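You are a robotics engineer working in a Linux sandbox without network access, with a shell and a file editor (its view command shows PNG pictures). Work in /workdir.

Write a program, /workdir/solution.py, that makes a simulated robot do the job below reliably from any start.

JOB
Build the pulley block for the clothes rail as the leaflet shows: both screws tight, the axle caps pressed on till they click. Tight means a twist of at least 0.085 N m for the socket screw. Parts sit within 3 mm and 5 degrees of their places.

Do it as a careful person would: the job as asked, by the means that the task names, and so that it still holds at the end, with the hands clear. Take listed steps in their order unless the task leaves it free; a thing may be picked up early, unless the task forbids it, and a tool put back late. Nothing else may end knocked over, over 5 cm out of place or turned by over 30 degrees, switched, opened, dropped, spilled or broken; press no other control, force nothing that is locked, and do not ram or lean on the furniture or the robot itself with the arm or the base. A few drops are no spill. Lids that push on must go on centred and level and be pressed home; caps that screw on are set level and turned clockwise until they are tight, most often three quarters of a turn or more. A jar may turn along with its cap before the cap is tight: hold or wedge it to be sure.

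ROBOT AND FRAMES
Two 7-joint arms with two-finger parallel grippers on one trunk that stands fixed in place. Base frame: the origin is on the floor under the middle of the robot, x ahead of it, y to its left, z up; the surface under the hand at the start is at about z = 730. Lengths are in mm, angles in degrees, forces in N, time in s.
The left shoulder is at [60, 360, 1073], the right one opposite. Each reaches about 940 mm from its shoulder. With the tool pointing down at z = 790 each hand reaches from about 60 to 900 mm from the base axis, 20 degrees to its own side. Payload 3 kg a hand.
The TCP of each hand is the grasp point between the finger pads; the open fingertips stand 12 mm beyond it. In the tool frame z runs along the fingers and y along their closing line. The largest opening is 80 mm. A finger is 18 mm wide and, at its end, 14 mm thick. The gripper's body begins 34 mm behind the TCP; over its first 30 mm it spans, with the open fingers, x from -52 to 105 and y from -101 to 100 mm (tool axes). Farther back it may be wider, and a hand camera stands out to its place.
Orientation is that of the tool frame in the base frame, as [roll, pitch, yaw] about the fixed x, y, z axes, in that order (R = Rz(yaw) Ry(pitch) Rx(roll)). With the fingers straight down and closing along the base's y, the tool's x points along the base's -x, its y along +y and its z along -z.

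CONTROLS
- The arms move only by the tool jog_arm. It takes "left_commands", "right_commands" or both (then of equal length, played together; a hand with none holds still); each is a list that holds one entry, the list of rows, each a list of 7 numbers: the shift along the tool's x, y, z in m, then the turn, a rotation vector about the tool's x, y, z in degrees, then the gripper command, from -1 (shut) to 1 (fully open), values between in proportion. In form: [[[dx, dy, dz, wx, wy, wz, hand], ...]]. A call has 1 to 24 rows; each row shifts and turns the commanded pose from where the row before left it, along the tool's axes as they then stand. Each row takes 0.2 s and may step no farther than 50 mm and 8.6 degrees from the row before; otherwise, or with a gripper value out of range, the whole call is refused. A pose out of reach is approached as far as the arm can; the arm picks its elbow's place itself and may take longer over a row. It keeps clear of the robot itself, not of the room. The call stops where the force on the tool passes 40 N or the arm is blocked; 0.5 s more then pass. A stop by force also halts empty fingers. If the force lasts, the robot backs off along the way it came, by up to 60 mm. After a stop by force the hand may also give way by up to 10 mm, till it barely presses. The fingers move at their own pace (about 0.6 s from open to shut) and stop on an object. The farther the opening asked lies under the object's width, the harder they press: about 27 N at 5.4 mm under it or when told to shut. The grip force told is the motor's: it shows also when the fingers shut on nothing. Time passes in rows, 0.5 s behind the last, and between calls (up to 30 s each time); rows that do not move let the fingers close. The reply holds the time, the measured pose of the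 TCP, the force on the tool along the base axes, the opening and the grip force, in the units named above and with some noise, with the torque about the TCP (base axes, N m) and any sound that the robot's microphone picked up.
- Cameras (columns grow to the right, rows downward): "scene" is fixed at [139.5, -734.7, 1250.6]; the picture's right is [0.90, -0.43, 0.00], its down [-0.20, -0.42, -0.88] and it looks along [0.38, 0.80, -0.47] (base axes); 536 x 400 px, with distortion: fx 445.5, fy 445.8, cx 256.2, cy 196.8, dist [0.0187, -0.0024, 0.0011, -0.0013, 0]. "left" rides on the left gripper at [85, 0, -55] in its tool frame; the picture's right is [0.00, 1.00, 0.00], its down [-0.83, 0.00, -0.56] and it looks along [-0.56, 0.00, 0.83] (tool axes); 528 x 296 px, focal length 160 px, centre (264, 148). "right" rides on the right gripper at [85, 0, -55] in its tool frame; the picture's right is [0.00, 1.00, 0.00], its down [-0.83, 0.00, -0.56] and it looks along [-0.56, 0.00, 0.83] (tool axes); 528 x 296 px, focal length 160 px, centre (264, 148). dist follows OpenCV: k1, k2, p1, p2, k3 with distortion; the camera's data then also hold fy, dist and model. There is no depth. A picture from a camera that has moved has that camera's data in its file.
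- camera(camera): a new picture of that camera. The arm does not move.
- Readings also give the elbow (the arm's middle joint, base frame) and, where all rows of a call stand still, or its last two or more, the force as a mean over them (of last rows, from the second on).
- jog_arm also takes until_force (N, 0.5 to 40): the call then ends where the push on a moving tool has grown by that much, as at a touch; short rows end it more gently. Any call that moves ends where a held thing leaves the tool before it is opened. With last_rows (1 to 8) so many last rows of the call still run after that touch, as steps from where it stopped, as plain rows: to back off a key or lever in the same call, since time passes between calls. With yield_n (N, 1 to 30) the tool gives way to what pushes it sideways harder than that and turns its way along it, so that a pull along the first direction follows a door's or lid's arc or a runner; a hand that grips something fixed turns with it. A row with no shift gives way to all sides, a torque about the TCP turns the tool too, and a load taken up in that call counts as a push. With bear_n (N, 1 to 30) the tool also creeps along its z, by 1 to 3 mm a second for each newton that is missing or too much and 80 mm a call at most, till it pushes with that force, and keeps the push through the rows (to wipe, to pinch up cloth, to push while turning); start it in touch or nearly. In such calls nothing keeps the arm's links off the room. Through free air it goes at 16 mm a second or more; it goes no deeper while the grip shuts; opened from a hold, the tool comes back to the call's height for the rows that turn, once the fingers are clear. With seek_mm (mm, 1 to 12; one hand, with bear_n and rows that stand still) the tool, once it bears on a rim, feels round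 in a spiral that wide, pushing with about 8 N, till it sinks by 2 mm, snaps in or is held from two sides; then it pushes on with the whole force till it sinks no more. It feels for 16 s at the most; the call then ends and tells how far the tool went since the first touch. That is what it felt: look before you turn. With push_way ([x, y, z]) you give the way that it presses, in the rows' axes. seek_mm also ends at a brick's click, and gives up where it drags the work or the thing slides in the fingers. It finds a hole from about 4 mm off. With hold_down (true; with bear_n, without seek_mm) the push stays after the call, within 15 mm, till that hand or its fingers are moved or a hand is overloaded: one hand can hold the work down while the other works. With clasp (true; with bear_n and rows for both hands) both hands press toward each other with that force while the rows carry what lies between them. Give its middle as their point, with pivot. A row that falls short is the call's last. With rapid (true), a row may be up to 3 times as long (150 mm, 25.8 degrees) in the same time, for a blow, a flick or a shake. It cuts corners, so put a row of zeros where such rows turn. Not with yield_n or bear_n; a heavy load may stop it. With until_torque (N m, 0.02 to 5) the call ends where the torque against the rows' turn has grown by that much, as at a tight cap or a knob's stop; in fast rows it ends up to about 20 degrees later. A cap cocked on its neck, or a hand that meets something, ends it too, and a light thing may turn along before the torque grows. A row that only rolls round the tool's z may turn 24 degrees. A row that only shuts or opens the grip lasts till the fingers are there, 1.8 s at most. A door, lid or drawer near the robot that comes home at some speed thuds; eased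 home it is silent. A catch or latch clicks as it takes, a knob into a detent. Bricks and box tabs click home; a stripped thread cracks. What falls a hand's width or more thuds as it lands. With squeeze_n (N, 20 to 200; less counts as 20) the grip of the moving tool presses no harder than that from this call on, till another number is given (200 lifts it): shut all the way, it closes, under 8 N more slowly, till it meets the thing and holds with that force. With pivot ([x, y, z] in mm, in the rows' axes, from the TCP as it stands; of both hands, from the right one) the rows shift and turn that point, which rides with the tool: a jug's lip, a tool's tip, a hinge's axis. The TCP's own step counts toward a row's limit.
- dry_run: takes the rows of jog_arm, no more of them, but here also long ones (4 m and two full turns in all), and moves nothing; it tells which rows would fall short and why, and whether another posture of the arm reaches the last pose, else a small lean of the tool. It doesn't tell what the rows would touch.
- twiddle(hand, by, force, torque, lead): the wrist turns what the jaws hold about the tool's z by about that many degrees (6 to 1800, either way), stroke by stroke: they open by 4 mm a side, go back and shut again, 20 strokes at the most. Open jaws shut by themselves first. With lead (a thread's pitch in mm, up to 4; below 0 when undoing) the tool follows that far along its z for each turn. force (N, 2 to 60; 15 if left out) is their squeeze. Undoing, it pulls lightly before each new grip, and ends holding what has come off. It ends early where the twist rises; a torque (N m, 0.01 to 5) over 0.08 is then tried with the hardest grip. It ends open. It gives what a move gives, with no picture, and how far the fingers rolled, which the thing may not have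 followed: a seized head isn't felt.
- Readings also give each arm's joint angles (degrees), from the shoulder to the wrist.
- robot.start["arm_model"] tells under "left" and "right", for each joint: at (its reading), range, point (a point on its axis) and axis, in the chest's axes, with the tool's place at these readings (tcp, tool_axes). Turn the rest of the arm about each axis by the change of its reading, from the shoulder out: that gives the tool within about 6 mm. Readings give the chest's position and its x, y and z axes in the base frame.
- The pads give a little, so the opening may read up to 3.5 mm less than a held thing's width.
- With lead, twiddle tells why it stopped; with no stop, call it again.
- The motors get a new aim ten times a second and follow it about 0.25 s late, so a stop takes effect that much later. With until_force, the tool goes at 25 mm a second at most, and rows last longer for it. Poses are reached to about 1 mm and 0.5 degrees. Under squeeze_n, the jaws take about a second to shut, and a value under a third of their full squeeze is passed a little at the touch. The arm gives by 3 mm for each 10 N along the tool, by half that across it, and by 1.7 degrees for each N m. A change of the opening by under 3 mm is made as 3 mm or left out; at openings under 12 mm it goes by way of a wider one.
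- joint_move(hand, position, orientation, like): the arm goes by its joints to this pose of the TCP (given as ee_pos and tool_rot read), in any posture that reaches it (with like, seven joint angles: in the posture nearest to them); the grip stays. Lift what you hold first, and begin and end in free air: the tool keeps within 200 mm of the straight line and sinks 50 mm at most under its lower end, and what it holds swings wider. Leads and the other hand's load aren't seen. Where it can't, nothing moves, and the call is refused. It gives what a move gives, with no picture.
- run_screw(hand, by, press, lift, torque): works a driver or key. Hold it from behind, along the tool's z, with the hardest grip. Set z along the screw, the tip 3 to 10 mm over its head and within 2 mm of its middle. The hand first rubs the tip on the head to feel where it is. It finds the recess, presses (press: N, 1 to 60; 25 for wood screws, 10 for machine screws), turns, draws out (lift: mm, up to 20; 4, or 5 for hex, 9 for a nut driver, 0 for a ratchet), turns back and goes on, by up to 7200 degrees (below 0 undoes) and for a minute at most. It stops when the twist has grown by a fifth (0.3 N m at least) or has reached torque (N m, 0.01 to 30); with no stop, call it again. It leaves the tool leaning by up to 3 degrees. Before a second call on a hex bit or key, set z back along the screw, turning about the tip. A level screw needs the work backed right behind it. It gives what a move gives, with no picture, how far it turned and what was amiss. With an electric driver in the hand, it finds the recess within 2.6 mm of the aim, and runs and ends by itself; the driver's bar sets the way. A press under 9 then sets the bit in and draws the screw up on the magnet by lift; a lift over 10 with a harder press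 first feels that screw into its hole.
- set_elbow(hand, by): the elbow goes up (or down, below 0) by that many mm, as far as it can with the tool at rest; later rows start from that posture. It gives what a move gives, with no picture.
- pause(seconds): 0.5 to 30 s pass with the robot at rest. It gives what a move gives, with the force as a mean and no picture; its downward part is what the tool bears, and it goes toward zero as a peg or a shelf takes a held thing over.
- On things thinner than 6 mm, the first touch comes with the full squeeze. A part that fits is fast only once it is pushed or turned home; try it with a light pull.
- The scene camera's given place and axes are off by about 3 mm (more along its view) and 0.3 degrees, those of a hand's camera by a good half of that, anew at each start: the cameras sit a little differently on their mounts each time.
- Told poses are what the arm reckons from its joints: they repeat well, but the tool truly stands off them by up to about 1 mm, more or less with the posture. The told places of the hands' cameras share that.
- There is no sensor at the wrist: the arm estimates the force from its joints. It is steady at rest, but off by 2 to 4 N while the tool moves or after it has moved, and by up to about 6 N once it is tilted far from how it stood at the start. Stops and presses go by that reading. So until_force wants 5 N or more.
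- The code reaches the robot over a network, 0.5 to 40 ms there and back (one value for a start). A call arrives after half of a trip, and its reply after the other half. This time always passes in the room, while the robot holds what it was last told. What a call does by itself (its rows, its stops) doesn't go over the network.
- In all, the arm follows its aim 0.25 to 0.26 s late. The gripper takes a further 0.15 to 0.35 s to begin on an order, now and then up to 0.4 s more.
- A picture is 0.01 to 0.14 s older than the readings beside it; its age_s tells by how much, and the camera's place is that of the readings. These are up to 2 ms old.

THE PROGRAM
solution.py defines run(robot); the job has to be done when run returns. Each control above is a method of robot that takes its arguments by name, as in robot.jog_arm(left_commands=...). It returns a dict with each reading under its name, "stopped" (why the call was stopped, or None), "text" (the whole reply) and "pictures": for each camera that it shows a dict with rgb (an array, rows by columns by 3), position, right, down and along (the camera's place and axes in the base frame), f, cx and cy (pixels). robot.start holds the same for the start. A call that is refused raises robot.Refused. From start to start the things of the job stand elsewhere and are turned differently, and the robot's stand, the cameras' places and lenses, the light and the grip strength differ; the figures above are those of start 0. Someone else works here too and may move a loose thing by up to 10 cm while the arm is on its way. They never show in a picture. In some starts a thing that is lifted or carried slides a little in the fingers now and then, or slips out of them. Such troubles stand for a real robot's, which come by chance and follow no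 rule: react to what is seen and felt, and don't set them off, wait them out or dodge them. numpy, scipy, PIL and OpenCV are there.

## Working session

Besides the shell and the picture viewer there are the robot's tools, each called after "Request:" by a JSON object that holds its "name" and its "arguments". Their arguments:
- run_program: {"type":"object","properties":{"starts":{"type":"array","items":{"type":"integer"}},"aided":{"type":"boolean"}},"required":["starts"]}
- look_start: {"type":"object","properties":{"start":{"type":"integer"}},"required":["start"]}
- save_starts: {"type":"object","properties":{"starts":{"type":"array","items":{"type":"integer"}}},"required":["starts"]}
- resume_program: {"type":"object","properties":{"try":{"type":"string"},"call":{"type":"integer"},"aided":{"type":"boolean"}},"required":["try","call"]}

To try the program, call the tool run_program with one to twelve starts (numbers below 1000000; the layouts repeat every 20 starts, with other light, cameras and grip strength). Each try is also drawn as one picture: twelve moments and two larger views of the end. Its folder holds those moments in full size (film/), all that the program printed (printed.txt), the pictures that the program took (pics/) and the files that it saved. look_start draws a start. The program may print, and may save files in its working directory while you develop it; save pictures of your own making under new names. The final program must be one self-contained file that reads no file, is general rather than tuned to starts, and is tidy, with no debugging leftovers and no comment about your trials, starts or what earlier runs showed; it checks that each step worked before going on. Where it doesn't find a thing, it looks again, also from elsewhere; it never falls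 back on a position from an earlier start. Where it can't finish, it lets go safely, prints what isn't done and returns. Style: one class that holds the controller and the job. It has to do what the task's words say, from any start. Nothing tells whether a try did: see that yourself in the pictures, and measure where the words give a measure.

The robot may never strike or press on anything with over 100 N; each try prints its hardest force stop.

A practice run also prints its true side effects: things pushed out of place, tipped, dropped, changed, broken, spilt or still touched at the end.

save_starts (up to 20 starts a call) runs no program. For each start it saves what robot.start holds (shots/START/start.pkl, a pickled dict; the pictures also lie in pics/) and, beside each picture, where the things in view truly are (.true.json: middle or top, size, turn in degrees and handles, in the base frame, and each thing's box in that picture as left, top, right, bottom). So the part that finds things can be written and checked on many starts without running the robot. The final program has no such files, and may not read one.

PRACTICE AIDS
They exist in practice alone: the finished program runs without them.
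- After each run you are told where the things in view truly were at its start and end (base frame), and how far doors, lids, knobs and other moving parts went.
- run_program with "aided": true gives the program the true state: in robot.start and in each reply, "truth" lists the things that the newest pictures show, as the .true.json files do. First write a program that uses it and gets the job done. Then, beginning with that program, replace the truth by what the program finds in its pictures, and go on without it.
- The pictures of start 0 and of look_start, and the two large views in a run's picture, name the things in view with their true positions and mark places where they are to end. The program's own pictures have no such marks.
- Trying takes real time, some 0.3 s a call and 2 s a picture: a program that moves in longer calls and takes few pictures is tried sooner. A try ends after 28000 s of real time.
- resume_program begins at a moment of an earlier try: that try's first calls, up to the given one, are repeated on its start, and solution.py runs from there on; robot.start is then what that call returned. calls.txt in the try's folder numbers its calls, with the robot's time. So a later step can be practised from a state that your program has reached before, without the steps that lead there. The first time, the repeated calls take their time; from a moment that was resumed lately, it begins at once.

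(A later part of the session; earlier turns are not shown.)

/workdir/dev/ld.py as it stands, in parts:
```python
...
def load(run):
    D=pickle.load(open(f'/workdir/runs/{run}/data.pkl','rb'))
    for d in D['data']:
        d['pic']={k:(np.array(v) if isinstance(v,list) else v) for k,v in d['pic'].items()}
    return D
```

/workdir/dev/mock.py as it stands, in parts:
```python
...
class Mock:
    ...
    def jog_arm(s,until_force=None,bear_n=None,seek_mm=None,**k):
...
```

```bash
cd /workdir/dev; cat p1.py p_bench.py
```

```text
"""Builds the pulley block for the clothes rail. Lengths are in mm and angles in degrees."""
import itertools
from types import SimpleNamespace as Record

import cv2
import numpy as np
from scipy.ndimage import distance_transform_edt, maximum_filter1d
from scipy.spatial.distance import cdist
from scipy.spatial.transform import Rotation


TABLE, BOARD = 730, 742


def pose(position=(0, 0, 0), yaw=0, pitch=0, roll=0):
    matrix = np.eye(4)
    matrix[:3, :3] = Rotation.from_euler('xyz', [roll, pitch, yaw], degrees=True).as_matrix()
    matrix[:3, 3] = position
    return matrix


def carry(matrix, points):
    return np.asarray(points, float) @ matrix[:3, :3].T + matrix[:3, 3]


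def nudged(matrix, change):
    """Shift a pose (mm) and turn it about its own origin (degrees), in the outer frame's axes."""
    result = matrix.copy()
    result[:3, :3] = Rotation.from_rotvec(change[3:6], degrees=True).as_matrix() @ matrix[:3, :3]
    result[:3, 3] += change[:3]
    return result


def offset(start, end):
    """The change by which one pose is nudged into another."""
    turn = Rotation.from_matrix(end[:3, :3] @ start[:3, :3].T).as_rotvec(degrees=True)
    return np.r_[end[:3, 3] - start[:3, 3], turn]


def slab(x, y, z, radius=0):
    """An upright prism with rounded corners, given by its spans."""
    return (np.mean(x), np.mean(y), np.ptp(x) / 2, np.ptp(y) / 2, radius, *z)


def disc(radius, z, x=0, y=0):
    return (x, y, radius, radius, radius, *z)


def prism_distance(prisms, points, longer=0):
    x, y, half_x, half_y, radius, low, high = prisms.T
    dx = np.abs(points[..., 0, None] - x) - half_x + radius
    dy = np.abs(points[..., 1, None] - y) - half_y + radius
    side = np.hypot(np.maximum(dx, 0), np.maximum(dy, 0)) + np.minimum(np.maximum(dx, dy), 0) - radius
    end = np.maximum(low - points[..., 2, None], points[..., 2, None] - high) - longer
    return (np.hypot(np.maximum(side, 0), np.maximum(end, 0)) + np.minimum(np.maximum(side, end), 0)).min(-1)


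def distance(body, points):
    """Signed distance of points, in the body's own frame, from its surface."""
    outside = prism_distance(body.solids, points)
    if len(body.holes):
        return np.maximum(outside, -prism_distance(body.holes, points, longer=0.5))
    return outside


def outline(prism, spacing):
    """Points round a prism's foot and the directions of its rim there."""
    x, y, half_x, half_y, radius, low, _ = prism
    angles = np.radians([np.linspace(a, a + 90, 13) for a in (0, 90, 180, 270)])
    corners = np.array([[1, 1], [-1, 1], [-1, -1], [1, -1]]) * [half_x - radius, half_y - radius]
    path = (corners[:, None] + radius * np.stack([np.cos(angles), np.sin(angles)], -1)).reshape(-1, 2)
    path = np.vstack([path, path[:1]]) + [x, y]
    length = np.r_[0, np.cumsum(np.linalg.norm(np.diff(path, axis=0), axis=1))]
    count = max(12, int(length[-1] / spacing))
    marks = (np.arange(count) + 0.5) * length[-1] / count
    behind, ahead = (np.stack([np.interp(marks + d, length, path[:, 0]), np.interp(marks + d, length, path[:, 1]),
                               np.full(count, low)], -1) for d in (-0.2, 0.2))
    return (behind + ahead) / 2, (ahead - behind) * length[-1] / count / 0.4


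def shape(solids, holes=(), spacing=1.5, **facts):
    """A body of upright prisms with prisms cut out of it, and points along all their rims."""
    body = Record(solids=np.array(solids, float), holes=np.array(holes, float).reshape(-1, 7), spacing=spacing, **facts)
    body.outlines = [(prism, *outline(prism, spacing)) for prism in [*body.solids, *body.holes]]
    body.rims = np.vstack([points + [0, 0, lift] for prism, points, _ in body.outlines for lift in (0, prism[6] - prism[5])])
    body.steps = np.vstack([steps for _, _, steps in body.outlines for _ in range(2)])
    on_surface = np.abs(distance(body, body.rims)) < 0.2
    body.rims, body.steps = body.rims[on_surface], body.steps[on_surface]
    body.radius = np.linalg.norm(body.rims, axis=1).max()
    return body


def visible_edges(body, to_camera):
    """The rims and upright contours of a body that a camera can see: points and steps along them."""
    eye = np.linalg.inv(to_camera)[:3, 3]
    points, steps = [body.rims], [body.steps]
    for x, y, half_x, half_y, radius, low, high in body.solids:
        corners = np.array([[1, 1], [-1, 1], [-1, -1], [1, -1]]) * [half_x - radius, half_y - radius] + [x, y]
        if radius:
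            rays = eye[:2] - corners
            gaps = np.maximum(np.linalg.norm(rays, axis=1), radius)
            angles = np.arctan2(rays[:, 1], rays[:, 0]) + np.outer([1, -1], np.arccos(radius / gaps))
            corners = np.unique((corners + radius * np.stack([np.cos(angles), np.sin(angles)], -1)).reshape(-1, 2), axis=0)
        count = max(1, round((high - low) / body.spacing))
        heights = low + (np.arange(count) + 0.5) * (high - low) / count
        lines = np.array([[*corner, z] for corner in corners for z in heights])
        lines = lines[np.abs(distance(body, lines)) < 0.05]
        points.append(lines)
        steps.append(np.tile([0, 0, (high - low) / count], (len(lines), 1)))
    points, steps = np.vstack(points), np.vstack(steps)
    rays = eye - points
    rays /= np.linalg.norm(rays, axis=1, keepdims=True)
    marks = np.r_[0.6, np.arange(1.5, min(2 * body.radius, 45), 1.5)]
    seen = distance(body, points[:, None] + rays[:, None] * marks[:, None]).min(1) > -0.1
    return points[seen], steps[seen]


def pixels(view, points):
    """Where points in the camera's frame lie in the picture."""
    return points[..., :2] / np.maximum(points[..., 2:], 1) * view.focal + view.centre


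def sample(image, spots):
    flat = spots.reshape(-1, spots.shape[-2], 2).astype(np.float32)
    values = cv2.remap(image, flat, None, cv2.INTER_LINEAR, borderMode=cv2.BORDER_CONSTANT)
    return values.reshape(spots.shape[:-1] + image.shape[2:])


def heights_at(terrain, points):
    rows = np.clip(np.rint(points[..., 0]).astype(int), 0, terrain.shape[0] - 1)
    columns = np.clip(np.rint(points[..., 1]).astype(int) + terrain.shape[1] // 2, 0, terrain.shape[1] - 1)
    return terrain[rows, columns]


def prism_corners(prism):
    foot = outline(prism, 3)[0]
    return np.vstack([foot, foot + [0, 0, prism[6] - prism[5]]])


def stamp(terrain, body, place):
    """Raise the terrain, a map of heights with a cell for each square millimetre, to cover a body."""
    for prism in body.solids:
        points = carry(place, prism_corners(prism))
        cells = np.rint(points[:, 1::-1] + [terrain.shape[1] // 2, 0]).astype(np.int32)
        low, high = np.clip([cells.min(0), cells.max(0) + 1], [[0], [1]], np.array(terrain.shape[::-1]) - [[1], [0]])
        patch = terrain[low[1]:high[1], low[0]:high[0]]
        cover = cv2.fillConvexPoly(np.zeros_like(patch), cv2.convexHull((cells - low).astype(np.int32)), points[:, 2].max())
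        np.maximum(patch, cover, out=patch)


def hide(mask, view, points):
    """Blank the part of a picture that some points in the base frame enclose."""
    spots = pixels(view, carry(np.linalg.inv(view.camera), points))
    cv2.fillConvexPoly(mask, cv2.convexHull(np.clip(np.rint(spots), -4000, 4000).astype(np.int32)), 0)


def drawn_edges(view, body, to_camera, terrain=None):
    """Visible edge points of a body with their pixels, normals and weights in the picture."""
    points, steps = visible_edges(body, to_camera)
    spots = pixels(view, carry(to_camera, points))
    along = pixels(view, carry(to_camera, points + steps)) - spots
    lengths = np.linalg.norm(along, axis=1) + 1e-6
    normals = along[:, ::-1] * [1, -1] / lengths[:, None]
    overlap = np.exp(-0.5 * cdist(spots, spots, 'sqeuclidean') / 1.2 ** 2) * (normals @ normals.T) ** 2 @ lengths
    weights = lengths / np.maximum(1, overlap / 3)
    if terrain is not None:
        world = carry(view.camera @ to_camera, points)
        rays = world[:, None] + (view.camera[:3, 3] - world)[:, None] * np.linspace(0.005, 0.6, 50)[:, None]
        weights = weights * (heights_at(terrain, rays) < rays[..., 2] + 2).all(1)
    return Record(points=points, spots=spots, normals=normals, weights=weights)


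def ramp(values, low, high):
    return np.clip((values - low) / (high - low), 0, 1)


def colour_maps(view, board_colour):
    """How much each pixel looks like each of the parts' materials, judged against the board."""
    logs = np.log(view.image + 6) - board_colour
    red, blue = logs[..., 0] - logs[..., 1], logs[..., 2] - logs[..., 1]
    window = int(np.clip(75 * view.focal / (view.camera[2, 3] - TABLE), 20, 100)) * 2 + 1
    around = np.log(cv2.medianBlur(view.image.astype(np.uint8), window) + 6.0) - board_colour
    bright = logs[..., 1] - around[..., 1]
    neutral = ramp(np.abs(red - blue), 0.4, 0.2) * ramp(np.abs(red + blue - 0.1), 0.3, 0.2)
    unlike = np.linalg.norm(logs - around - bright[..., None], axis=2)
    maps = {'red': ramp(red + blue, 0.25, 0.45) * ramp(red, 0.3, 0.5),
            'blue': ramp(blue, 0.14, 0.28),
            'yellow': np.maximum(ramp(red + blue, -0.05, -0.25), ramp(bright, 0.5, 0.8) * ramp(red + blue, 0.06, 0)),
            'white': ramp(bright, 0.15, 0.4) * neutral,
            'black': ramp(bright, -0.15, -0.45) * neutral,
            'steel': np.maximum(ramp(np.abs(bright), 0.1, 0.3), ramp(unlike, 0.05, 0.12)) * neutral,
            'wood': ramp(bright, 0.1, 0.3) * ramp(red - blue, 0.15, 0.25)}
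    return {name: values.astype(np.float32) for name, values in maps.items()}


def edge_support(views, body, place, shifts=np.zeros((1, 3)), reach=1.0, terrain=None):
    """For each shift of a body, the share of its edges in view that the pictures show, and their length."""
    shown, length = np.zeros(len(shifts)), np.zeros(len(shifts))
    for view in views:
        to_view = np.linalg.inv(view.camera)
        edges = drawn_edges(view, body, to_view @ place, terrain)
        spots = pixels(view, carry(to_view, carry(place, edges.points) + shifts[:, None]))
        sides = spots + reach * edges.normals, spots - reach * edges.normals
        first, second = (sample(view.image, side) for side in sides)
        contrast = (((first - second) / (first + second + 20)) ** 2).sum(-1)
        support = contrast / (contrast + 0.12 ** 2 * reach)
        if view.colours:
            support *= 0.5 + 0.5 * np.maximum(*(sample(view.colours[body.colour], side) for side in sides))
        weights = edges.weights * (sample(view.clear, spots) > 0.99)
        shown += (support * weights).sum(1)
        length += weights.sum(1)
    return shown / (length + 10), length


def fit_edges(pairs, relative, spread, widths=(2.0, 1.0, 0.7), terrain=None):
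    """Find the parameters under which the bodies' edges lie on the pictures' edges.

    pairs: (view, body); relative(parameters): each body's pose in its camera; spread: how far
    each parameter may be off; widths: the search range of each round, in pixels.
    """
    spread = np.asarray(spread, float)
    free = np.flatnonzero(spread)
    found = np.zeros(len(spread))
    for width in widths:
        offsets = np.arange(-3 * width - 1, 3 * width + 1.01, 0.25)
        moved = [relative(found + 0.01 * spread[k] * np.eye(len(spread))[k]) for k in free]
        slopes, profiles, weights = [], [], []
        for index, ((view, body), to_camera) in enumerate(zip(pairs, relative(found))):
            edges = drawn_edges(view, body, to_camera, terrain)
            slopes.append(np.stack([((pixels(view, carry(poses[index], edges.points)) - edges.spots) * edges.normals).sum(1)
                                    for poses in moved], 1) * 100)
            colours = sample(view.image, edges.spots[:, None] + edges.normals[:, None] * offsets[:, None])
            rises = (colours[:, 4:] - colours[:, :-4]) / (colours.mean(1, keepdims=True) + 10)
            profiles.append(np.linalg.norm(rises, axis=2))
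            weights.append(edges.weights * (sample(view.clear, edges.spots) > 0.99))
        slopes, profiles, weights = np.vstack(slopes), np.vstack(profiles), np.concatenate(weights)
        offsets, before = offsets[2:-2], found[free] / spread[free]
        change = np.zeros(len(free))
        for _ in range(12):
            near = np.exp(-0.5 * ((offsets - (slopes @ change)[:, None]) / width) ** 2)
            votes = (profiles / 0.12) ** 4 * near + 1e-9
            targets = votes @ offsets / votes.sum(1)
            strength = (profiles * near).max(1)
            trust = weights * strength ** 2 / (strength ** 2 + 0.15 ** 2)
            trust = trust / (1 + ((targets - slopes @ change) / width) ** 2) / width ** 2 * 0.2
            change = np.linalg.solve((slopes.T * trust) @ slopes + np.eye(len(free)), slopes.T @ (trust * targets) - before)
        found[free] += change * spread[free]
    return found


def lean_of(place):
    """The angle between a pose's z axis and the vertical."""
    return np.degrees(np.arccos(np.clip(place[2, 2], -1, 1)))


def grid(span, step):
    marks = np.arange(-(span // step), span // step + 1) * step
    return np.array([(x, y, 0.0) for x in marks for y in marks])


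def settle_on_edges(views, body, place, spread, terrain):
    """Refine a pose; gives it with the share and the length of its edges that the pictures show."""
    spread = [*spread[:5], 0 if body.round and lean_of(place) % 180 < 1 else spread[5]]
    change = fit_edges([(view, body) for view in views],
                       lambda change: [np.linalg.inv(view.camera) @ nudged(place, change) for view in views],
                       spread, terrain=terrain)
    place = nudged(place, change)
    share, length = edge_support(views, body, place, terrain=terrain)
    return Record(body=body, place=place, share=share[0], merit=(share[0] - 0.3) * length[0] ** 0.5, seat=None, level=not spread[3])


def confirm(views, body, place, terrain, span=3):
    """Find a body within a few millimetres of a pose that it is expected to have."""
    shifts = grid(span, 1)
    best = shifts[np.argmax(edge_support(views, body, place, shifts, terrain=terrain)[0])]
    return settle_on_edges(views, body, nudged(place, [*best, 0, 0, 0]), [2, 2, 0.5, 0, 0, 3], terrain)


def recognise(views, body, near, terrain, span):
    """Find how a body rests near a point: standing, lying, upside down or leaning on something."""
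    ground = cv2.erode(terrain, np.ones((5, 5)))
    uneven = np.ptp(heights_at(terrain, near + grid(body.radius + 3, 3))) > 3
    step = np.mean([np.linalg.norm(view.camera[:3, 3] - near) / view.focal for view in views]) * 1.5
    shifts, guesses = grid(span, step), []
    for stable, attitude in [(True, a) for a in body.rests] + [(False, a) for a in body.leans if uneven]:
        rims, places = carry(attitude, body.rims), near - carry(attitude, body.middle) + shifts
        places[:, 2] = (heights_at(ground, rims[::2] + places[:, None]) - rims[::2, 2]).max(1)
        place = nudged(attitude, [*np.median(places, 0), 0, 0, 0])
        share, length = edge_support(views, body, place, places - place[:3, 3], reach=1.8)
        merits = (share - 0.3) * length ** 0.5
        guesses.append((merits.max(), stable, nudged(attitude, [*places[np.argmax(merits)], 0, 0, 0])))
    guesses.sort(key=lambda guess: -guess[0])
    fits = [settle_on_edges(views, body, place, [3, 3, 0.5, 0, 0, 8], terrain)
            for _, _, place in [guess for guess in guesses if guess[1]][:4]]
    for _, _, place in [guess for guess in guesses if not guess[1]][:4]:
        fit = settle_on_edges(views, body, place, [3, 3, 3, 8, 8, 8], terrain)
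        fit.merit *= 0.92
        if min(abs(lean_of(fit.place) - lean_of(rest)) for rest in body.rests) > 8:
            fits.append(fit)
    fits.sort(key=lambda fit: -fit.merit)
    fits[0].rivals = fits[1:]  # DEV
    return fits[0]


def colour_peaks(views, body, area, known, count):
    """The cells of an area (rows by columns of base points, 3 mm apart) most like a body in colour."""
    total, seen = np.zeros(area.shape[:2], np.float32), np.zeros(area.shape[:2], np.float32)
    for view in views:
        colour = view.colours[body.colour].copy()
        for other in known:
            if other.body.colour == body.colour:
                for prism in other.body.solids:
                    hide(colour, view, carry(other.place, prism_corners(prism + [0, 0, 3, 3, 3, -2, 2])))
        spots = pixels(view, carry(np.linalg.inv(view.camera), area))
        weight = sample(view.clear, spots) / (((area - view.camera[:3, 3]) ** 2).sum(-1) / 300 ** 2)
        total += sample(colour, spots) * weight
        seen += weight
    likeness = total / (seen + 0.05) * (area[..., 2] < 800)
    size = min(body.radius, 25) / 3
    likeness = cv2.GaussianBlur(likeness, (0, 0), 0.55 * size) - 0.5 * cv2.GaussianBlur(likeness, (0, 0), 1.5 * size)
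    peaks = []
    while len(peaks) < count and likeness.max() > 0.06:
        peaks.append(area[np.unravel_index(np.argmax(likeness), likeness.shape)])
        likeness[np.linalg.norm(area - peaks[-1], axis=2) < 1.3 * body.radius] = 0
    return peaks



def best_views(views, point):
    """The pictures in the order of how well they show a point."""
    def drawback(view):
        spot = pixels(view, carry(np.linalg.inv(view.camera), [point]))
        return np.linalg.norm(view.camera[:3, 3] - point) + 1000 * (sample(view.clear, spot)[0] < 0.9)
    return sorted(views, key=drawback)


def hand_view(shot, tool, width, mount, board_colour):
    """A hand camera's picture with the camera's pose and a mask of what the fingers leave clear."""
    told = pose(shot['position'])
    told[:3, :3] = Rotation.from_matrix(np.stack([shot['right'], shot['down'], shot['along']], 1)).as_matrix()
    view = Record(image=cv2.GaussianBlur(np.float32(shot['rgb']), (0, 0), 0.6), focal=shot['f'],
                  centre=np.array([shot['cx'], shot['cy']]) - 0.5, told=told, camera=told @ mount, colours=None)
    view.clear = np.zeros(view.image.shape[:2], np.float32)
    view.clear[2:-16, 2:-2] = 1
    for side in 1, -1:
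        finger = [[x, side * (width / 2 + y), z] for x in (-11, 11) for y, z in ((-1, 13), (17, 13), (-1, -36), (30, -36))]
        hide(view.clear, view, carry(tool, finger))
    if board_colour is not None:
        view.colours = colour_maps(view, board_colour)
    return view


def colour_of(views, points):
    """The median hue that the pictures show at some points, as logarithms against green."""
    logs = []
    for view in views:
        spots = pixels(view, carry(np.linalg.inv(view.camera), points))
        logs.append(np.log(sample(view.image, spots) + 6)[sample(view.clear, spots) > 0.99])
    logs = np.vstack(logs)
    return np.median(logs - logs[:, 1:2], 0)
def match_bench(view):
    """The bench's frame, from the dark and the light cheek side by side in a picture; None if they are not in it."""
    xs, ys = np.meshgrid(np.arange(250, 900, 2.0), np.arange(-450, 450, 2.0), indexing='ij')
    area = np.stack([xs, ys, 0 * xs + 759], -1)
    spots = pixels(view, carry(np.linalg.inv(view.camera), area))
    plan, clear = np.log(sample(view.image.mean(2), spots) + 6), sample(view.clear, spots) > 0.99
    plan[~clear] = np.median(plan[clear])
    plan -= cv2.blur(plan, (41, 41))
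    window, matches = grid(110, 2).reshape(111, 111, 3), []
    for yaw in range(-45, 46, 3):
        local = carry(pose(yaw=-yaw), window) + [49, 0, 0]
        masks = [np.float32(distance(body, local - [*home[:2], 0]) < 0) for body, home in CHEEKS]
        dark, light = (cv2.filter2D(np.clip(plan, -0.3, 0.3), -1, mask / mask.sum()) for mask in masks)
        _, score, _, (column, row) = cv2.minMaxLoc(np.minimum(-dark, light))
        matches.append((score, pose([*area[row, column, :2], 0], yaw) @ pose((-49, 0, 0))))
    frame = max(matches, key=lambda match: match[0])[1]
    frame = nudged(frame, fit_edges([(view, body) for body, _ in CHEEKS],
                                    lambda change: [np.linalg.inv(view.camera) @ nudged(frame, change) @ pose(home) for _, home in CHEEKS],
                                    [5, 5, 0, 0, 0, 3], (3, 2, 1)))
    share = min(edge_support([view], body, frame @ pose(home))[0][0] for body, home in CHEEKS)
    match_bench.score = share  # DEV
    return frame if share > 0.48 else None


def fit_mount(views, frame):
    """How a camera is off its told pose, and the bench's frame, from pictures of the cheeks."""
    def poses(values):
        return [nudged(frame, [*values[6:8], 0, 0, 0, values[8]]) @ pose(CHEEKS[0][1]),
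                nudged(frame, [*values[9:12], 0, 0, values[12]]) @ pose(CHEEKS[1][1])]

    def relative(values):
        return [np.linalg.inv(view.told @ nudged(np.eye(4), values[:6])) @ place for view in views for place in poses(values)]

    values = fit_edges([(view, body) for view in views for body, _ in CHEEKS], relative,
                       [2, 2, 2, 0.2, 0.2, 0.2, 3, 3, 1, 3, 3, 0.1, 1], (3, 2, 1, 0.7, 0.7))
    return nudged(np.eye(4), values[:6]), raised(poses(values)[0], -CHEEKS[0][1][2])
```

```bash
cd /workdir/dev; cat t_sight.py devlog.py x_inhand.py rp.py lg.sh; ls /workdir /workdir/tries 2>/dev/null | head -60
```

```text
from rp import *
import sys, vt
def sight(view, tool, body, hold, spread):
    pivot=tool@pose((0,0,5))
    def place(c): return pivot@nudged(np.eye(4),c)@np.linalg.inv(pivot)@tool@hold
    slides=np.outer(np.arange(-2,12.5,.5),[0,0,-1])
    sh=edge_support([view],body,tool@hold,slides)[0]
    c=fit_edges([(view,body)],lambda c:[np.linalg.inv(view.camera)@place(c)],spread,(2,1.4,1,.7))
    return c,place(c),sh
ims=[]
for r in sys.argv[2:]:
    for n,p in pics(r).items():
        if p['held'] and (p['held'][0] in sys.argv[1].split(',') or sys.argv[1]=='all'):
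            V=view(p); body=BODY[p['held'][0]]; T=p['tool']@p['held'][1]
            c,P,sh=sight(V,p['tool'],body,p['held'][1],[.7,.5,.5,2,2,0 if body.round else 1])
            tip=[0,0,body.solids[:,5].min()]
            tr=min((t for t in p['truth'] if t['name']==body.name),key=lambda t:np.linalg.norm(t['centre']-P[:3,3]))
            ce={'hanging eye': (0, 16.25, 0), 'hex screwdriver': (0, 0, -29), 'upper cheek': (0, 2, 0)}.get(body.name,(0,0,0))
            print(r[-2:],n,body.name[:8],c,'tip',(carry(P,tip)-carry(T,tip))@p['tool'][:3,:3],'lean %.1f/%d'%(lean_of(P),tr['tilt']),'T',tr['centre']-carry(T,ce),tr['centre']-carry(P,ce),'sh %.2f'%edge_support([V],body,P)[0][0],(sh[::4]*100).astype(int))
            im=overlay(V,[(body,P)],5); w=80 if body.name in('socket screw','hex screwdriver','axle') else 130
            im=im[60*5:(170 if w==80 else 200)*5,(264-w//2)*5:(264+w//2)*5]; ims.append(cv2.resize(im,(300,410))); cv2.putText(ims[-1],str(n),(5,20),0,.7,(0,255,255),2)
vt.save('/tmp/a.png',ims[:28],7)
import pickle as _pickle, time as _time, traceback as _tb


def _install_logging():
    L = open('log.txt', 'w', buffering=1)
    S = Record(n=0, truth={}, b=None, pics=[], crops=[], depth=0, t0=_time.process_time())
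    np.set_printoptions(suppress=True, precision=1, linewidth=200)
    def log(*a): print('%4d %6.1f' % (S.n, S.b.reading['clock']), *a, file=L)
    def things(r):
        T = r.get('truth')
        return [] if T is None else T['things'] if isinstance(T, dict) else T
    def truth_of(name, p):
        c = [t for t in S.truth.values() if t['name'] == name]
        if not c: return ''
        t = min(c, key=lambda t: np.linalg.norm(np.array(t['centre']) - p))
        return 'truth-est %s tilt %d yaw %d' % (np.array(t['centre']) - p, t['tilt'], t['yaw'])
    def centre(body, place): return carry(place, {'hanging eye': (0, 16.25, 0), 'hex screwdriver': (0, 0, -29), 'upper cheek': (0, 2, 0), 'lower cheek': (0, 2, 0)}.get(body.name, (0, 0, 0)))
    class Spy:
        def __init__(s, r): s.r = r; s.start = r.start; s.Refused = r.Refused
        def __getattr__(s, name):
            def call(**kw):
                S.n += 1
                if S.b.reading['clock'] > LIMIT: raise TimeoutError('dev limit')
                r = getattr(s.r, name)(**kw); b = S.b; h = b.hand
                if things(r): S.truth = dict(enumerate(things(r)))
                extra = ' | '.join(l for l in r['text'].split('\n') if not l.startswith(('left', 'right', 'chest', 'clock', 'truth')))
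                if name == 'jog_arm':
                    b.reading = r; held = ''
                    if b.held: held = 'HELD ' + truth_of(b.held.thing.body.name, centre(b.held.thing.body, b.tool() @ b.held.hold))
                    log('  jog', h[0], len(kw[h + '_commands'][0]), {k: v for k, v in kw.items() if 'comm' not in k} or '', np.array(r[h + '_ee_pos']), tool_angles(h, b.tool()),
                        'F', r[h + '_contact_force'], 'Mz', r[h + '_moment'][2], 'w', r[h + '_width'], held, extra[:110])
                elif name == 'camera':
                    S.pics.append(dict(n=S.n, hand=h, tool=b.tool(), width=b.read('width'), mount=b.mount[h], colour=b.board_colour.get(h), truth=things(r),
                                       shot={k: v for k, v in r['pictures'][h].items() if k != 'rgb'}, frame=b.frames.get(h),
                                       held=b.held and (b.held.thing.body.name, b.held.hold), things=[(t.body.name, t.place) for t in b.things]))
                    log('  pic', len(S.pics) - 1, h)
                else: log('  ' + name, {k: v for k, v in r.items() if k not in ('text', 'truth', 'pictures')}, r['text'][:300])
                return r
            return call
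    def crop(views, fit, title):
        for view in views[-3:]:
            e = drawn_edges(view, fit.body, np.linalg.inv(view.camera) @ fit.place)
            if not len(e.spots): continue
            c = (e.spots.max(0) + e.spots.min(0)) / 2; k = min(4, 150 / (np.ptp(e.spots, axis=0).max() + 12))
            M = np.float32([[-k, 0, 80 + k * c[0]], [0, -k, 80 + k * c[1]]])
            im = (255 * np.clip(cv2.warpAffine(view.image, M, (160, 160), flags=cv2.INTER_CUBIC) / 255, 0, 1) ** 0.65).astype(np.uint8)
            for u in (e.spots @ M[:, :2].T + M[:, 2])[::2]:
                if 0 <= u[0] < 159 and 0 <= u[1] < 159: im[int(u[1] + .5), int(u[0] + .5)] = (255, 0, 255)
            cv2.putText(im, '%d %s %.2f' % (S.n, title, fit.share), (1, 11), 0, .38, (0, 255, 255), 1)
            S.crops.append(im)
    def wrap_fit(name):
        f = globals()[name]
        def g(views, body, *a, **k):
            t = _time.process_time(); fit = f(views, body, *a, **k); p = centre(body, fit.place)
            log('   ', name, len(views), body.name, p, 'moved', (fit.place - a[0])[:3, 3] if name == 'confirm' else '', 'lean %.0f share %.2f merit %.1f' % (lean_of(fit.place), fit.share, fit.merit),
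                [(round(lean_of(g.place)), round(float(g.merit), 1)) for g in getattr(fit, 'rivals', [])[:3]] or '', truth_of(body.name, p), '%.1fs' % (_time.process_time() - t))
            if fit.share > .3 or name == 'confirm': crop(views if name != 'confirm' or len(views) < 3 else [], fit, name[:3])
            return fit
        globals()[name] = g
    wrap_fit('confirm'); wrap_fit('recognise')
    def wrap(name, after=None):
        f = getattr(PulleyBuilder, name)
        def g(b, *a, **k):
            log(name.upper(), b.hand, *[getattr(x, 'name', None) or getattr(getattr(x, 'body', None), 'name', None) or (x if isinstance(x, (tuple, str)) else '') for x in a])
            try: r = f(b, *a, **k)
            except Exception as e:
                if not getattr(e, 'seen', 0): log('SNAG', repr(e)); e.seen = 1
                raise
            if after: after(b, r, *a)
            return r
        setattr(PulleyBuilder, name, g)
    for name in ('fit', 'run_in', 'tighten', 'return_driver', 'press', 'find', 'insert', 'set_down', 'check_seated', 'spot_loose_parts'): wrap(name)
    wrap('take', lambda b, r, thing, ways, views: log('  ways', len(ways), ways and ('cost %.0f' % ways[0].cost, tool_angles(b.hand, ways[0].tool), tool_angles(b.hand, ways[0].target @ np.linalg.inv(ways[0].hold)), 'lean %.0f' % lean_of(ways[0].target))))
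    wrap('calibrate', lambda b, r: log('  mount', b.mount[b.hand][:3, 3], 'frame', b.frame()[:2, 3], '%.2f' % np.degrees(b.frame()[1, 0]), truth_of('lower cheek', carry(b.frame(), (0, 2, 748))), 'score', match_bench.score))
    def run(robot):
        b = S.b = PulleyBuilder(Spy(robot)); b.log = log; b.S = S
        try: MAIN(b)
        except Exception: log(_tb.format_exc()); print(_tb.format_exc()[-1200:])
        finally:
            log('END cpu %.0f' % (_time.process_time() - S.t0))
            _pickle.dump(S.pics, open('pics.pkl', 'wb'))
            for k in range(0, len(S.crops), 60):
                c = S.crops[k:k + 60]; c += [c[0] * 0] * (-len(c) % 10)
                cv2.imwrite('crops%d.jpg' % (k // 60), np.vstack([np.hstack(c[i:i + 10]) for i in range(0, len(c), 10)])[..., ::-1])
    globals()['run'] = run


LIMIT = 900
PulleyBuilder.ATTEMPTS = 4
def MAIN(b): b.build()


_install_logging()
def MAIN(b):
    b.attempt = 0
    b.prepare()
    def thing_of(body): return next(t for t in b.things if t.body is body)
    for body, spots in ((SCREW, [(98, 71, 764 + 23), (98, -65, 764 + 23)]), (DRIVER, [(20, -164, 792 + 98)])):
        t = thing_of(body)
        b.fetch(t, t.home)
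        for spot in spots:
            target = b.frame() @ pose(spot)
            target[:3, :3] = b.held.origin[:3, :3]
            tool = target @ np.linalg.inv(b.held.hold)
            b.travel(tool); b.settle(tool); b.picture()
            for h in 8, 4:
                b.move(raised(tool, h), stride=4); b.picture()
        b.insert(b.held.origin); b.release()
    for body, seat in STACK[0], STACK[2], STACK[4], STACK[6], STACK[7]:
        t = next(t for t in b.things if t.body is body)
        if not b.fetch(t, seat): continue
        tool = b.held.target @ np.linalg.inv(b.held.hold)
        b.travel(tool); b.settle(tool); b.picture()
        b.insert(b.held.target); b.release(); b.check_seated(t, seat)
from core import *
import pickle, time
from PIL import Image
np.set_printoptions(suppress=True, precision=1, linewidth=200)
BODY={b.name:b for b in (LOWER_CHEEK,UPPER_CHEEK,AXLE,SCREW,BUSH,LARGE_SHEAVE,SMALL_SHEAVE,SPACER,CAP,EYE,DRIVER)}
def pics(run):
    import glob,os
    fs=sorted((f for f in glob.glob(f'/workdir/runs/{run}/pics/*.png') if not os.path.basename(f).startswith('000_')),key=lambda f:(int(os.path.basename(f).split('_')[0]),f))
    L=pickle.load(open(f'/workdir/runs/{run}/pics.pkl','rb'))
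    if len(fs)!=len(L): print('pics mismatch',run,len(fs),len(L))
    return {p['n']:{**p,'run':run,'file':f} for p,f in zip(L,fs)}
def view(p,mount=None,colour=None):
    import glob
    shot={k:np.array(v) if isinstance(v,list) else v for k,v in p['shot'].items()}
    shot['rgb']=np.array(Image.open(p['file']).convert('RGB'))
    v=hand_view(shot,p['tool'],p['width'],p['mount'] if mount is None else mount,p['colour'] if colour is None else colour); v.rgb=shot['rgb']; v.tool=p['tool']; return v
def terrain(p,without=None):
    t=np.full((1100,1400),TABLE,np.float32); stamp(t,FIXTURES,p['frame'])
    for n,pl in p['things']:
        if pl is not None and not (without is not None and np.linalg.norm(pl[:3,3]-without[1][:3,3])<4 and n==without[0]): stamp(t,BODY[n],pl)
    return t
def overlay(V,items,k=3,gamma=.7):
    im=cv2.resize(V.rgb,None,fx=k,fy=k,interpolation=cv2.INTER_CUBIC); im=(255*(im/255.)**gamma).astype(np.uint8)
    for body,T in items:
        e=drawn_edges(V,body,np.linalg.inv(V.camera)@T)
        for u in (e.spots+.5)*k-.5:
            if 0<=u[0]<im.shape[1] and 0<=u[1]<im.shape[0]: cv2.circle(im,tuple(np.round(u*16).astype(int)),10,(255,0,255),-1,cv2.LINE_AA,4)
    return im[::-1,::-1].copy()
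def crop(V,items,c,k,h,w):
    im=overlay(V,items,k); u=pixels(V,carry(np.linalg.inv(V.camera),[c]))[0]; x,y=(528-u[0])*k,(296-u[1])*k
    return cv2.warpAffine(im,np.float32([[1,0,w/2-x],[0,1,h/2-y]]),(w,h))
#!/bin/bash
# lg.sh RUN FROM TO
awk -v a=$2 -v b=$3 '$1>=a && $1<=b' /workdir/runs/$1/log.txt | grep -v -E "  pic |dry_run" | sed -e "s/{'bear_n': 8}/B/; s/{'until_force': \([0-9]*\)}/U\1/; s/HELD truth-est/H/; s/truth-est/T/; s/  */ /g; s/jog //; s/stopped in row.*/STOP/; s/ Mz [-0-9.]* / /; s/array//g; s/ lean 0 / /; s/ [0-9.]*s$//; s/\[ /[/g" | cut -c1-${4:-170}
/workdir:
a.png
b.png
dev
layouts.txt
m0.png
m1.png
pics
runs
shots
solution.py
start0
```

```bash
cd /workdir/runs; ls | tail -30; for r in 014_*; do echo == $r; awk '/PRESS/{f=1} /FIT|END/{f=0} f' $r/log.txt | grep -E "until_force|SNAG" | sed -e "s/  */ /g" | cut -c1-200; done
```

```text
002_start0
003_start0
004_start0
005_start0
006_start0
007_start0
008_start0
009_start0
010_start0
011_start24
011_start25
011_start29
011_start32
013_start40
014_start60
014_start62
014_start64
014_start65
014_start67
014_start69
014_start72
014_start77
015_start62
015_start65
015_start67
== 014_start60
== 014_start62
== 014_start64
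 316 585.7 jog r 5 {'until_force': 6} [574.7 -76.4 810.6] [59.9 0. -0.3] F [0.0, 1.1, 1.9] Mz -0.01 w 0.0 stopped in row 5 (right hand): the force on the tool changed by as much as was asked; the comm
 317 589.8 jog r 23 {'until_force': 20} [576. -76.9 809.4] [59.9 0.2 0. ] F [0.2, -0.1, 3.6] Mz 0.01 w 0.0 heard: snap | stopped in row 18 (right hand): the force on the tool changed by as much as was
 336 614.3 jog r 5 {'until_force': 6} [ 574.9 -126.8 810.7] [60. -0.1 0. ] F [-1.7, -0.3, 2.3] Mz -0.02 w 0.0 heard: snap | stopped in row 5 (right hand): the force on the tool changed by as much as w
 337 618.0 jog r 23 {'until_force': 20} [ 575.3 -127. 810.6] [60. -0.1 0. ] F [-1.1, -0.7, 2.0] Mz 0.0 w 0.0 stopped in row 16 (right hand): the force on the tool changed by as much as was asked; the 
== 014_start65
== 014_start67
 369 783.3 jog r 5 {'until_force': 6} [525.3 -26.1 811. ] [44.9 0.1 -0.3] F [-0.7, 0.0, -0.7] Mz 0.03 w 0.0 stopped in row 5 (right hand): the force on the tool changed by as much as was asked; the co
 370 787.5 jog r 24 {'until_force': 20} [525.8 -26.4 809.7] [44.9 0.1 -0.3] F [-0.3, 1.0, -0.7] Mz 0.03 w 0.0 heard: snap | stopped in row 18 (right hand): the force on the tool changed by as much as 
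 389 810.6 jog r 5 {'until_force': 6} [525.8 -76.7 810.8] [74.9 0.2 0.2] F [-0.2, -0.6, -0.3] Mz -0.12 w 0.0 stopped in row 5 (right hand): the force on the tool changed by as much as was asked; the c
 390 814.8 jog r 24 {'until_force': 20} [526.4 -76.8 809.8] [74.9 -0.1 0.1] F [0.6, -1.7, 1.5] Mz -0.13 w 0.0 heard: snap | stopped in row 18 (right hand): the force on the tool changed by as much as 
== 014_start69
 424 764.3 jog r 5 {'until_force': 6} [575.6 -74.7 810.5] [60.1 0.3 0.1] F [0.5, 1.0, 1.3] Mz 0.06 w 0.0 stopped in row 5 (right hand): the force on the tool changed by as much as was asked; the comma
 425 768.4 jog r 23 {'until_force': 20} [575.9 -74.4 809.3] [60.1 0.3 0.1] F [0.1, 0.0, 2.5] Mz 0.04 w 0.0 heard: snap | stopped in row 18 (right hand): the force on the tool changed by as much as was
 447 801.6 jog r 5 {'until_force': 6} [ 575.9 -124.9 810.5] [75. -0.1 0.1] F [-0.1, -1.3, 2.4] Mz 0.07 w 0.0 stopped in row 5 (right hand): the force on the tool changed by as much as was asked; the c
 448 805.7 jog r 23 {'until_force': 20} [ 576.5 -124.9 809.1] [75. 0.4 -0.1] F [2.0, -0.3, 2.3] Mz 0.08 w 0.0 heard: snap | stopped in row 18 (right hand): the force on the tool changed by as much as 
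== 014_start72
== 014_start77
 421 779.1 jog r 5 {'until_force': 6} [474.2 -26.5 810.3] [75. 0. 0.] F [0.2, 0.1, 6.0] Mz 0.24 w 0.0 stopped in row 5 (right hand): the force on the tool changed by as much as was asked; the commande
 422 782.6 jog r 23 {'until_force': 20} [474.5 -26.6 809.4] [75. 0. 0.] F [0.5, -1.5, 4.4] Mz 0.23 w 0.0 heard: snap | stopped in row 15 (right hand): the force on the tool changed by as much as was a
 441 806.6 jog r 5 {'until_force': 6} [474.4 -77.1 810.4] [89.9 0.1 -0.1] F [-0.3, -1.4, 2.5] Mz 0.09 w 0.0 stopped in row 5 (right hand): the force on the tool changed by as much as was asked; the co
 442 810.4 jog r 23 {'until_force': 20} [474.7 -76.7 809.2] [89.9 0.1 0.3] F [0.1, -1.1, 3.2] Mz 0.03 w 0.0 heard: snap | stopped in row 16 (right hand): the force on the tool changed by as much as wa
```

```bash
cd /workdir/runs/014_start64; ls; cat printed.txt | head -30; ../../dev/lg.sh 014_start64 318 345 220; python3 - <<'E'
import pickle
L=pickle.load(open('pics.pkl','rb'))
for t in L[-1]['truth']: print({k:v for k,v in t.items() if k not in('box',)})
E
```

```text
calls.txt
crops0.jpg
crops1.jpg
film
film.png
log.txt
pics
pics.pkl
printed.txt
solution.py
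The pulley block is built.
 318 590.5 r 1 [574.4 -76.9 819.8] [59.9 0.2 0. ] F [-0.6, -0.4, 2.4] w 0.0 
 319 592.6 r 8 [446.2 -205.2 789.4] [63.3 0.1 0.1] F [-1.2, 0.6, 2.3] w 0.0 
 321 595.6 r 12 [404.1 -212.8 788.7] [138.6 -0.1 0. ] F [-0.2, 1.4, 1.3] w 0.0 
 322 595.6 recognise 2 axle cap [430.7 -237. 748.6] moved share 0.70 merit 7.2 [(180, 4.5), (90, 3.6), (90, 3.4)] T [0.3 1. -0.6] tilt 0 yaw 12
 322 595.6 TAKE right axle cap 
 324 599.7 r 13 [430.4 -236.7 785.1] [60.1 0. 0.2] F [-0.5, 0.1, 1.0] w 33.0 
 325 599.7 confirm 1 axle cap [430.8 -236.7 748.5] moved [0.1 0.3 -0. ] share 0.72 merit 4.9 T [0.2 0.7 -0.5] tilt 0 yaw 12
 325 599.7 confirm 3 axle cap [430.7 -236.9 748.6] moved [0. 0. 0.1] share 0.72 merit 9.0 T [0.3 0.9 -0.6] tilt 0 yaw 12
 326 601.9 r 8 U7 [430.8 -236.7 755.6] [60.1 -0.1 0.2] F [-1.9, -0.8, 1.8] w 33.0 
 327 603.2 r 2 [430.7 -236.5 755.1] [60.1 -0.1 0.2] F [-1.2, -0.4, 1.9] w 17.8 
 327 603.2 ways 800 ('cost 0', ([60., 0., 0.]), ([60., 0., 0.]), 'lean 0')
 327 603.2 INSERT right 
 328 604.1 r 2 [430.3 -236.7 785.9] [60.1 0. 0.2] F [-1.3, 0.6, 0.2] w 17.8 H [0.9 1. -0.4] tilt 0 yaw 12 
 329 606.2 r 8 [574.5 -125.6 815.7] [60. -0.1 -0. ] F [-0.8, 0.8, 1.3] w 17.8 H [0.7 0.9 -0.2] tilt 0 yaw 12 
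 330 608.5 r 7 U6 [574.8 -126.5 798.4] [60.1 -0.1 0. ] F [-0.2, 1.1, 2.8] w 17.8 H [0.4 0.8 0.1] tilt 0 yaw 12 STOP
 331 609.6 r 2 [574.7 -126.5 798.4] [60.1 -0.1 0. ] F [-0.1, 1.2, 2.0] w 27.8 
 331 609.6 CHECK_SEATED right axle cap (0, -25, 792)
 332 610.3 r 1 [574.7 -126.1 823.6] [60.1 -0.1 0. ] F [-0.8, 0.4, 1.0] w 27.8 
 333 611.5 r 3 [574.6 -126. 823.2] [60.1 -0.1 0. ] F [-0.7, 0.3, 1.0] w 27.8 
 334 611.5 confirm 1 axle cap [575.2 -126.2 791.9] moved [0.5 0.4 -0.1] share 0.54 merit 2.9 T [-0.2 0.2 0.1] tilt 0 yaw 12
 334 611.5 PRESS right (0, -25, 792)
 335 612.6 r 3 [574.6 -125.9 820.4] [60. -0.1 0. ] F [-1.6, 0.3, 1.1] w 0.0 
 336 614.3 r 5 U6 [574.9 -126.8 810.7] [60. -0.1 0. ] F [-1.7, -0.3, 2.3] w 0.0 heard: snap | STOP
 337 618.0 r 23 U20 [575.3 -127. 810.6] [60. -0.1 0. ] F [-1.1, -0.7, 2.0] w 0.0 STOP
 338 618.8 r 1 [574.6 -126.8 823.4] [60.1 -0.1 -0. ] F [-0.3, 0.5, 1.4] w 0.0 
 339 622.5 r 16 [329. -448.4 1000.1] [-0.1 0. -0.2] F [-1.1, -0.1, 0.7] w 0.0 
 339 622.5 END cpu 34
{'name': 'upper cheek', 'centre': [575.0, -99.0, 778.0], 'size': [178.0, 52.0, 12.0], 'yaw': -91.0, 'tilt': 0, 'foot_top_z': [772.0, 784.0]}
{'name': 'axle', 'centre': [575.0, -126.0, 769.0], 'size': [10.0, 10.0, 46.0], 'yaw': -91.0, 'tilt': 0, 'foot_top_z': [746.0, 792.0]}
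{'name': 'flanged bush', 'centre': [575.0, -126.0, 763.0], 'size': [24.0, 24.0, 18.0], 'yaw': 28.0, 'tilt': 0, 'foot_top_z': [754.0, 771.0]}
{'name': 'large sheave', 'centre': [576.0, -76.0, 763.0], 'size': [50.0, 50.0, 15.0], 'yaw': -99.0, 'tilt': 0, 'foot_top_z': [756.0, 771.0]}
{'name': 'axle', 'centre': [575.0, -76.0, 769.0], 'size': [10.0, 10.0, 46.0], 'yaw': -91.0, 'tilt': 0, 'foot_top_z': [746.0, 792.0]}
{'name': 'flanged bush', 'centre': [576.0, -76.0, 763.0], 'size': [24.0, 24.0, 18.0], 'yaw': 37.0, 'tilt': 0, 'foot_top_z': [754.0, 771.0]}
{'name': 'small sheave', 'centre': [575.0, -126.0, 763.0], 'size': [40.0, 40.0, 15.0], 'yaw': -128.0, 'tilt': 0, 'foot_top_z': [756.0, 771.0]}
{'name': 'hanging eye', 'centre': [576.0, -15.0, 761.0], 'size': [63.0, 30.0, 22.0], 'yaw': -91.0, 'tilt': 0, 'foot_top_z': [750.0, 772.0]}
{'name': 'spacer', 'centre': [574.0, -166.0, 761.0], 'size': [20.0, 20.0, 22.0], 'yaw': -176.0, 'tilt': 0, 'foot_top_z': [750.0, 772.0]}
{'name': 'axle cap', 'centre': [575.0, -76.0, 791.0], 'size': [19.0, 19.0, 13.0], 'yaw': -143.0, 'tilt': 0, 'foot_top_z': [784.0, 797.0]}
{'name': 'socket screw', 'centre': [574.0, -166.0, 767.0], 'size': [10.0, 10.0, 46.0], 'yaw': 83.0, 'tilt': 0, 'foot_top_z': [744.0, 790.0]}
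{'name': 'axle cap', 'centre': [575.0, -126.0, 792.0], 'size': [19.0, 19.0, 13.0], 'yaw': 12.0, 'tilt': 0, 'foot_top_z': [786.0, 798.0]}
{'name': 'socket screw', 'centre': [576.0, -30.0, 767.0], 'size': [10.0, 10.0, 46.0], 'yaw': 82.0, 'tilt': 0, 'foot_top_z': [744.0, 790.0]}
{'name': 'lower cheek', 'centre': [575.0, -99.0, 748.0], 'size': [178.0, 52.0, 12.0], 'yaw': -91.0, 'tilt': 0, 'foot_top_z': [742.0, 754.0]}
{'name': 'pulley board', 'centre': [545.0, -100.0, 760.0], 'size': [580.0, 370.0, 60.0], 'yaw': -90.0, 'tilt': 0, 'foot_top_z': [730.0, 790.0]}
{'name': 'hex screwdriver', 'centre': [640.0, -356.0, 815.0], 'size': [28.0, 28.0, 138.0], 'yaw': -90.0, 'tilt': 0, 'foot_top_z': [746.0, 884.0]}
```

```bash
cd /workdir; sed -n 330,340p runs/014_start64/calls.txt | cut -c1-200; cat > solution.py <<'E'
import numpy as np
def run(robot):
    def jog(rows, **k):
        r = robot.jog_arm(right_commands=[rows], **k)
        print(r['right_ee_pos'], r['right_contact_force'], r['right_width'], [l[:90] for l in r['text'].split('\n') if l.startswith(('heard','stopped'))])
        return r
    def caps():
        r = robot.camera(camera='scene'); T=r['truth']; T=T['things'] if isinstance(T,dict) else T
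        print([(t['centre'], t['foot_top_z'], t['tilt']) for t in T if t['name'] in ('axle cap','axle')])
    print(robot.start['right_ee_pos']); caps()
    jog([[0,0,.0006,0,0,0,-1]]*24, until_force=28); caps()
    jog([[0,0,.0006,0,0,0,-1]]*24, until_force=36); caps()
    jog([[0,0,-.01,0,0,0,-1]])
    jog([[0,0,0,0,0,0,-.2]]*3)
    jog([[0,0,.004,0,0,0,-.2]]*5)
    jog([[0,0,0,0,0,0,-1]]*2)
    jog([[0,0,-.0005,0,0,0,-1]]*10, until_force=6); caps()
    jog([[0,0,0,0,0,0,-.2]]*3)
    jog([[0,0,-.03,0,0,0,-.2]])
E
```

```text
330 608.5 s jog_arm
331 609.6 s jog_arm
332 610.3 s jog_arm
333 611.5 s jog_arm
334 611.5 s camera
335 612.6 s jog_arm
336 614.3 s jog_arm
337 618.0 s jog_arm
338 618.8 s jog_arm
339 622.5 s jog_arm
```

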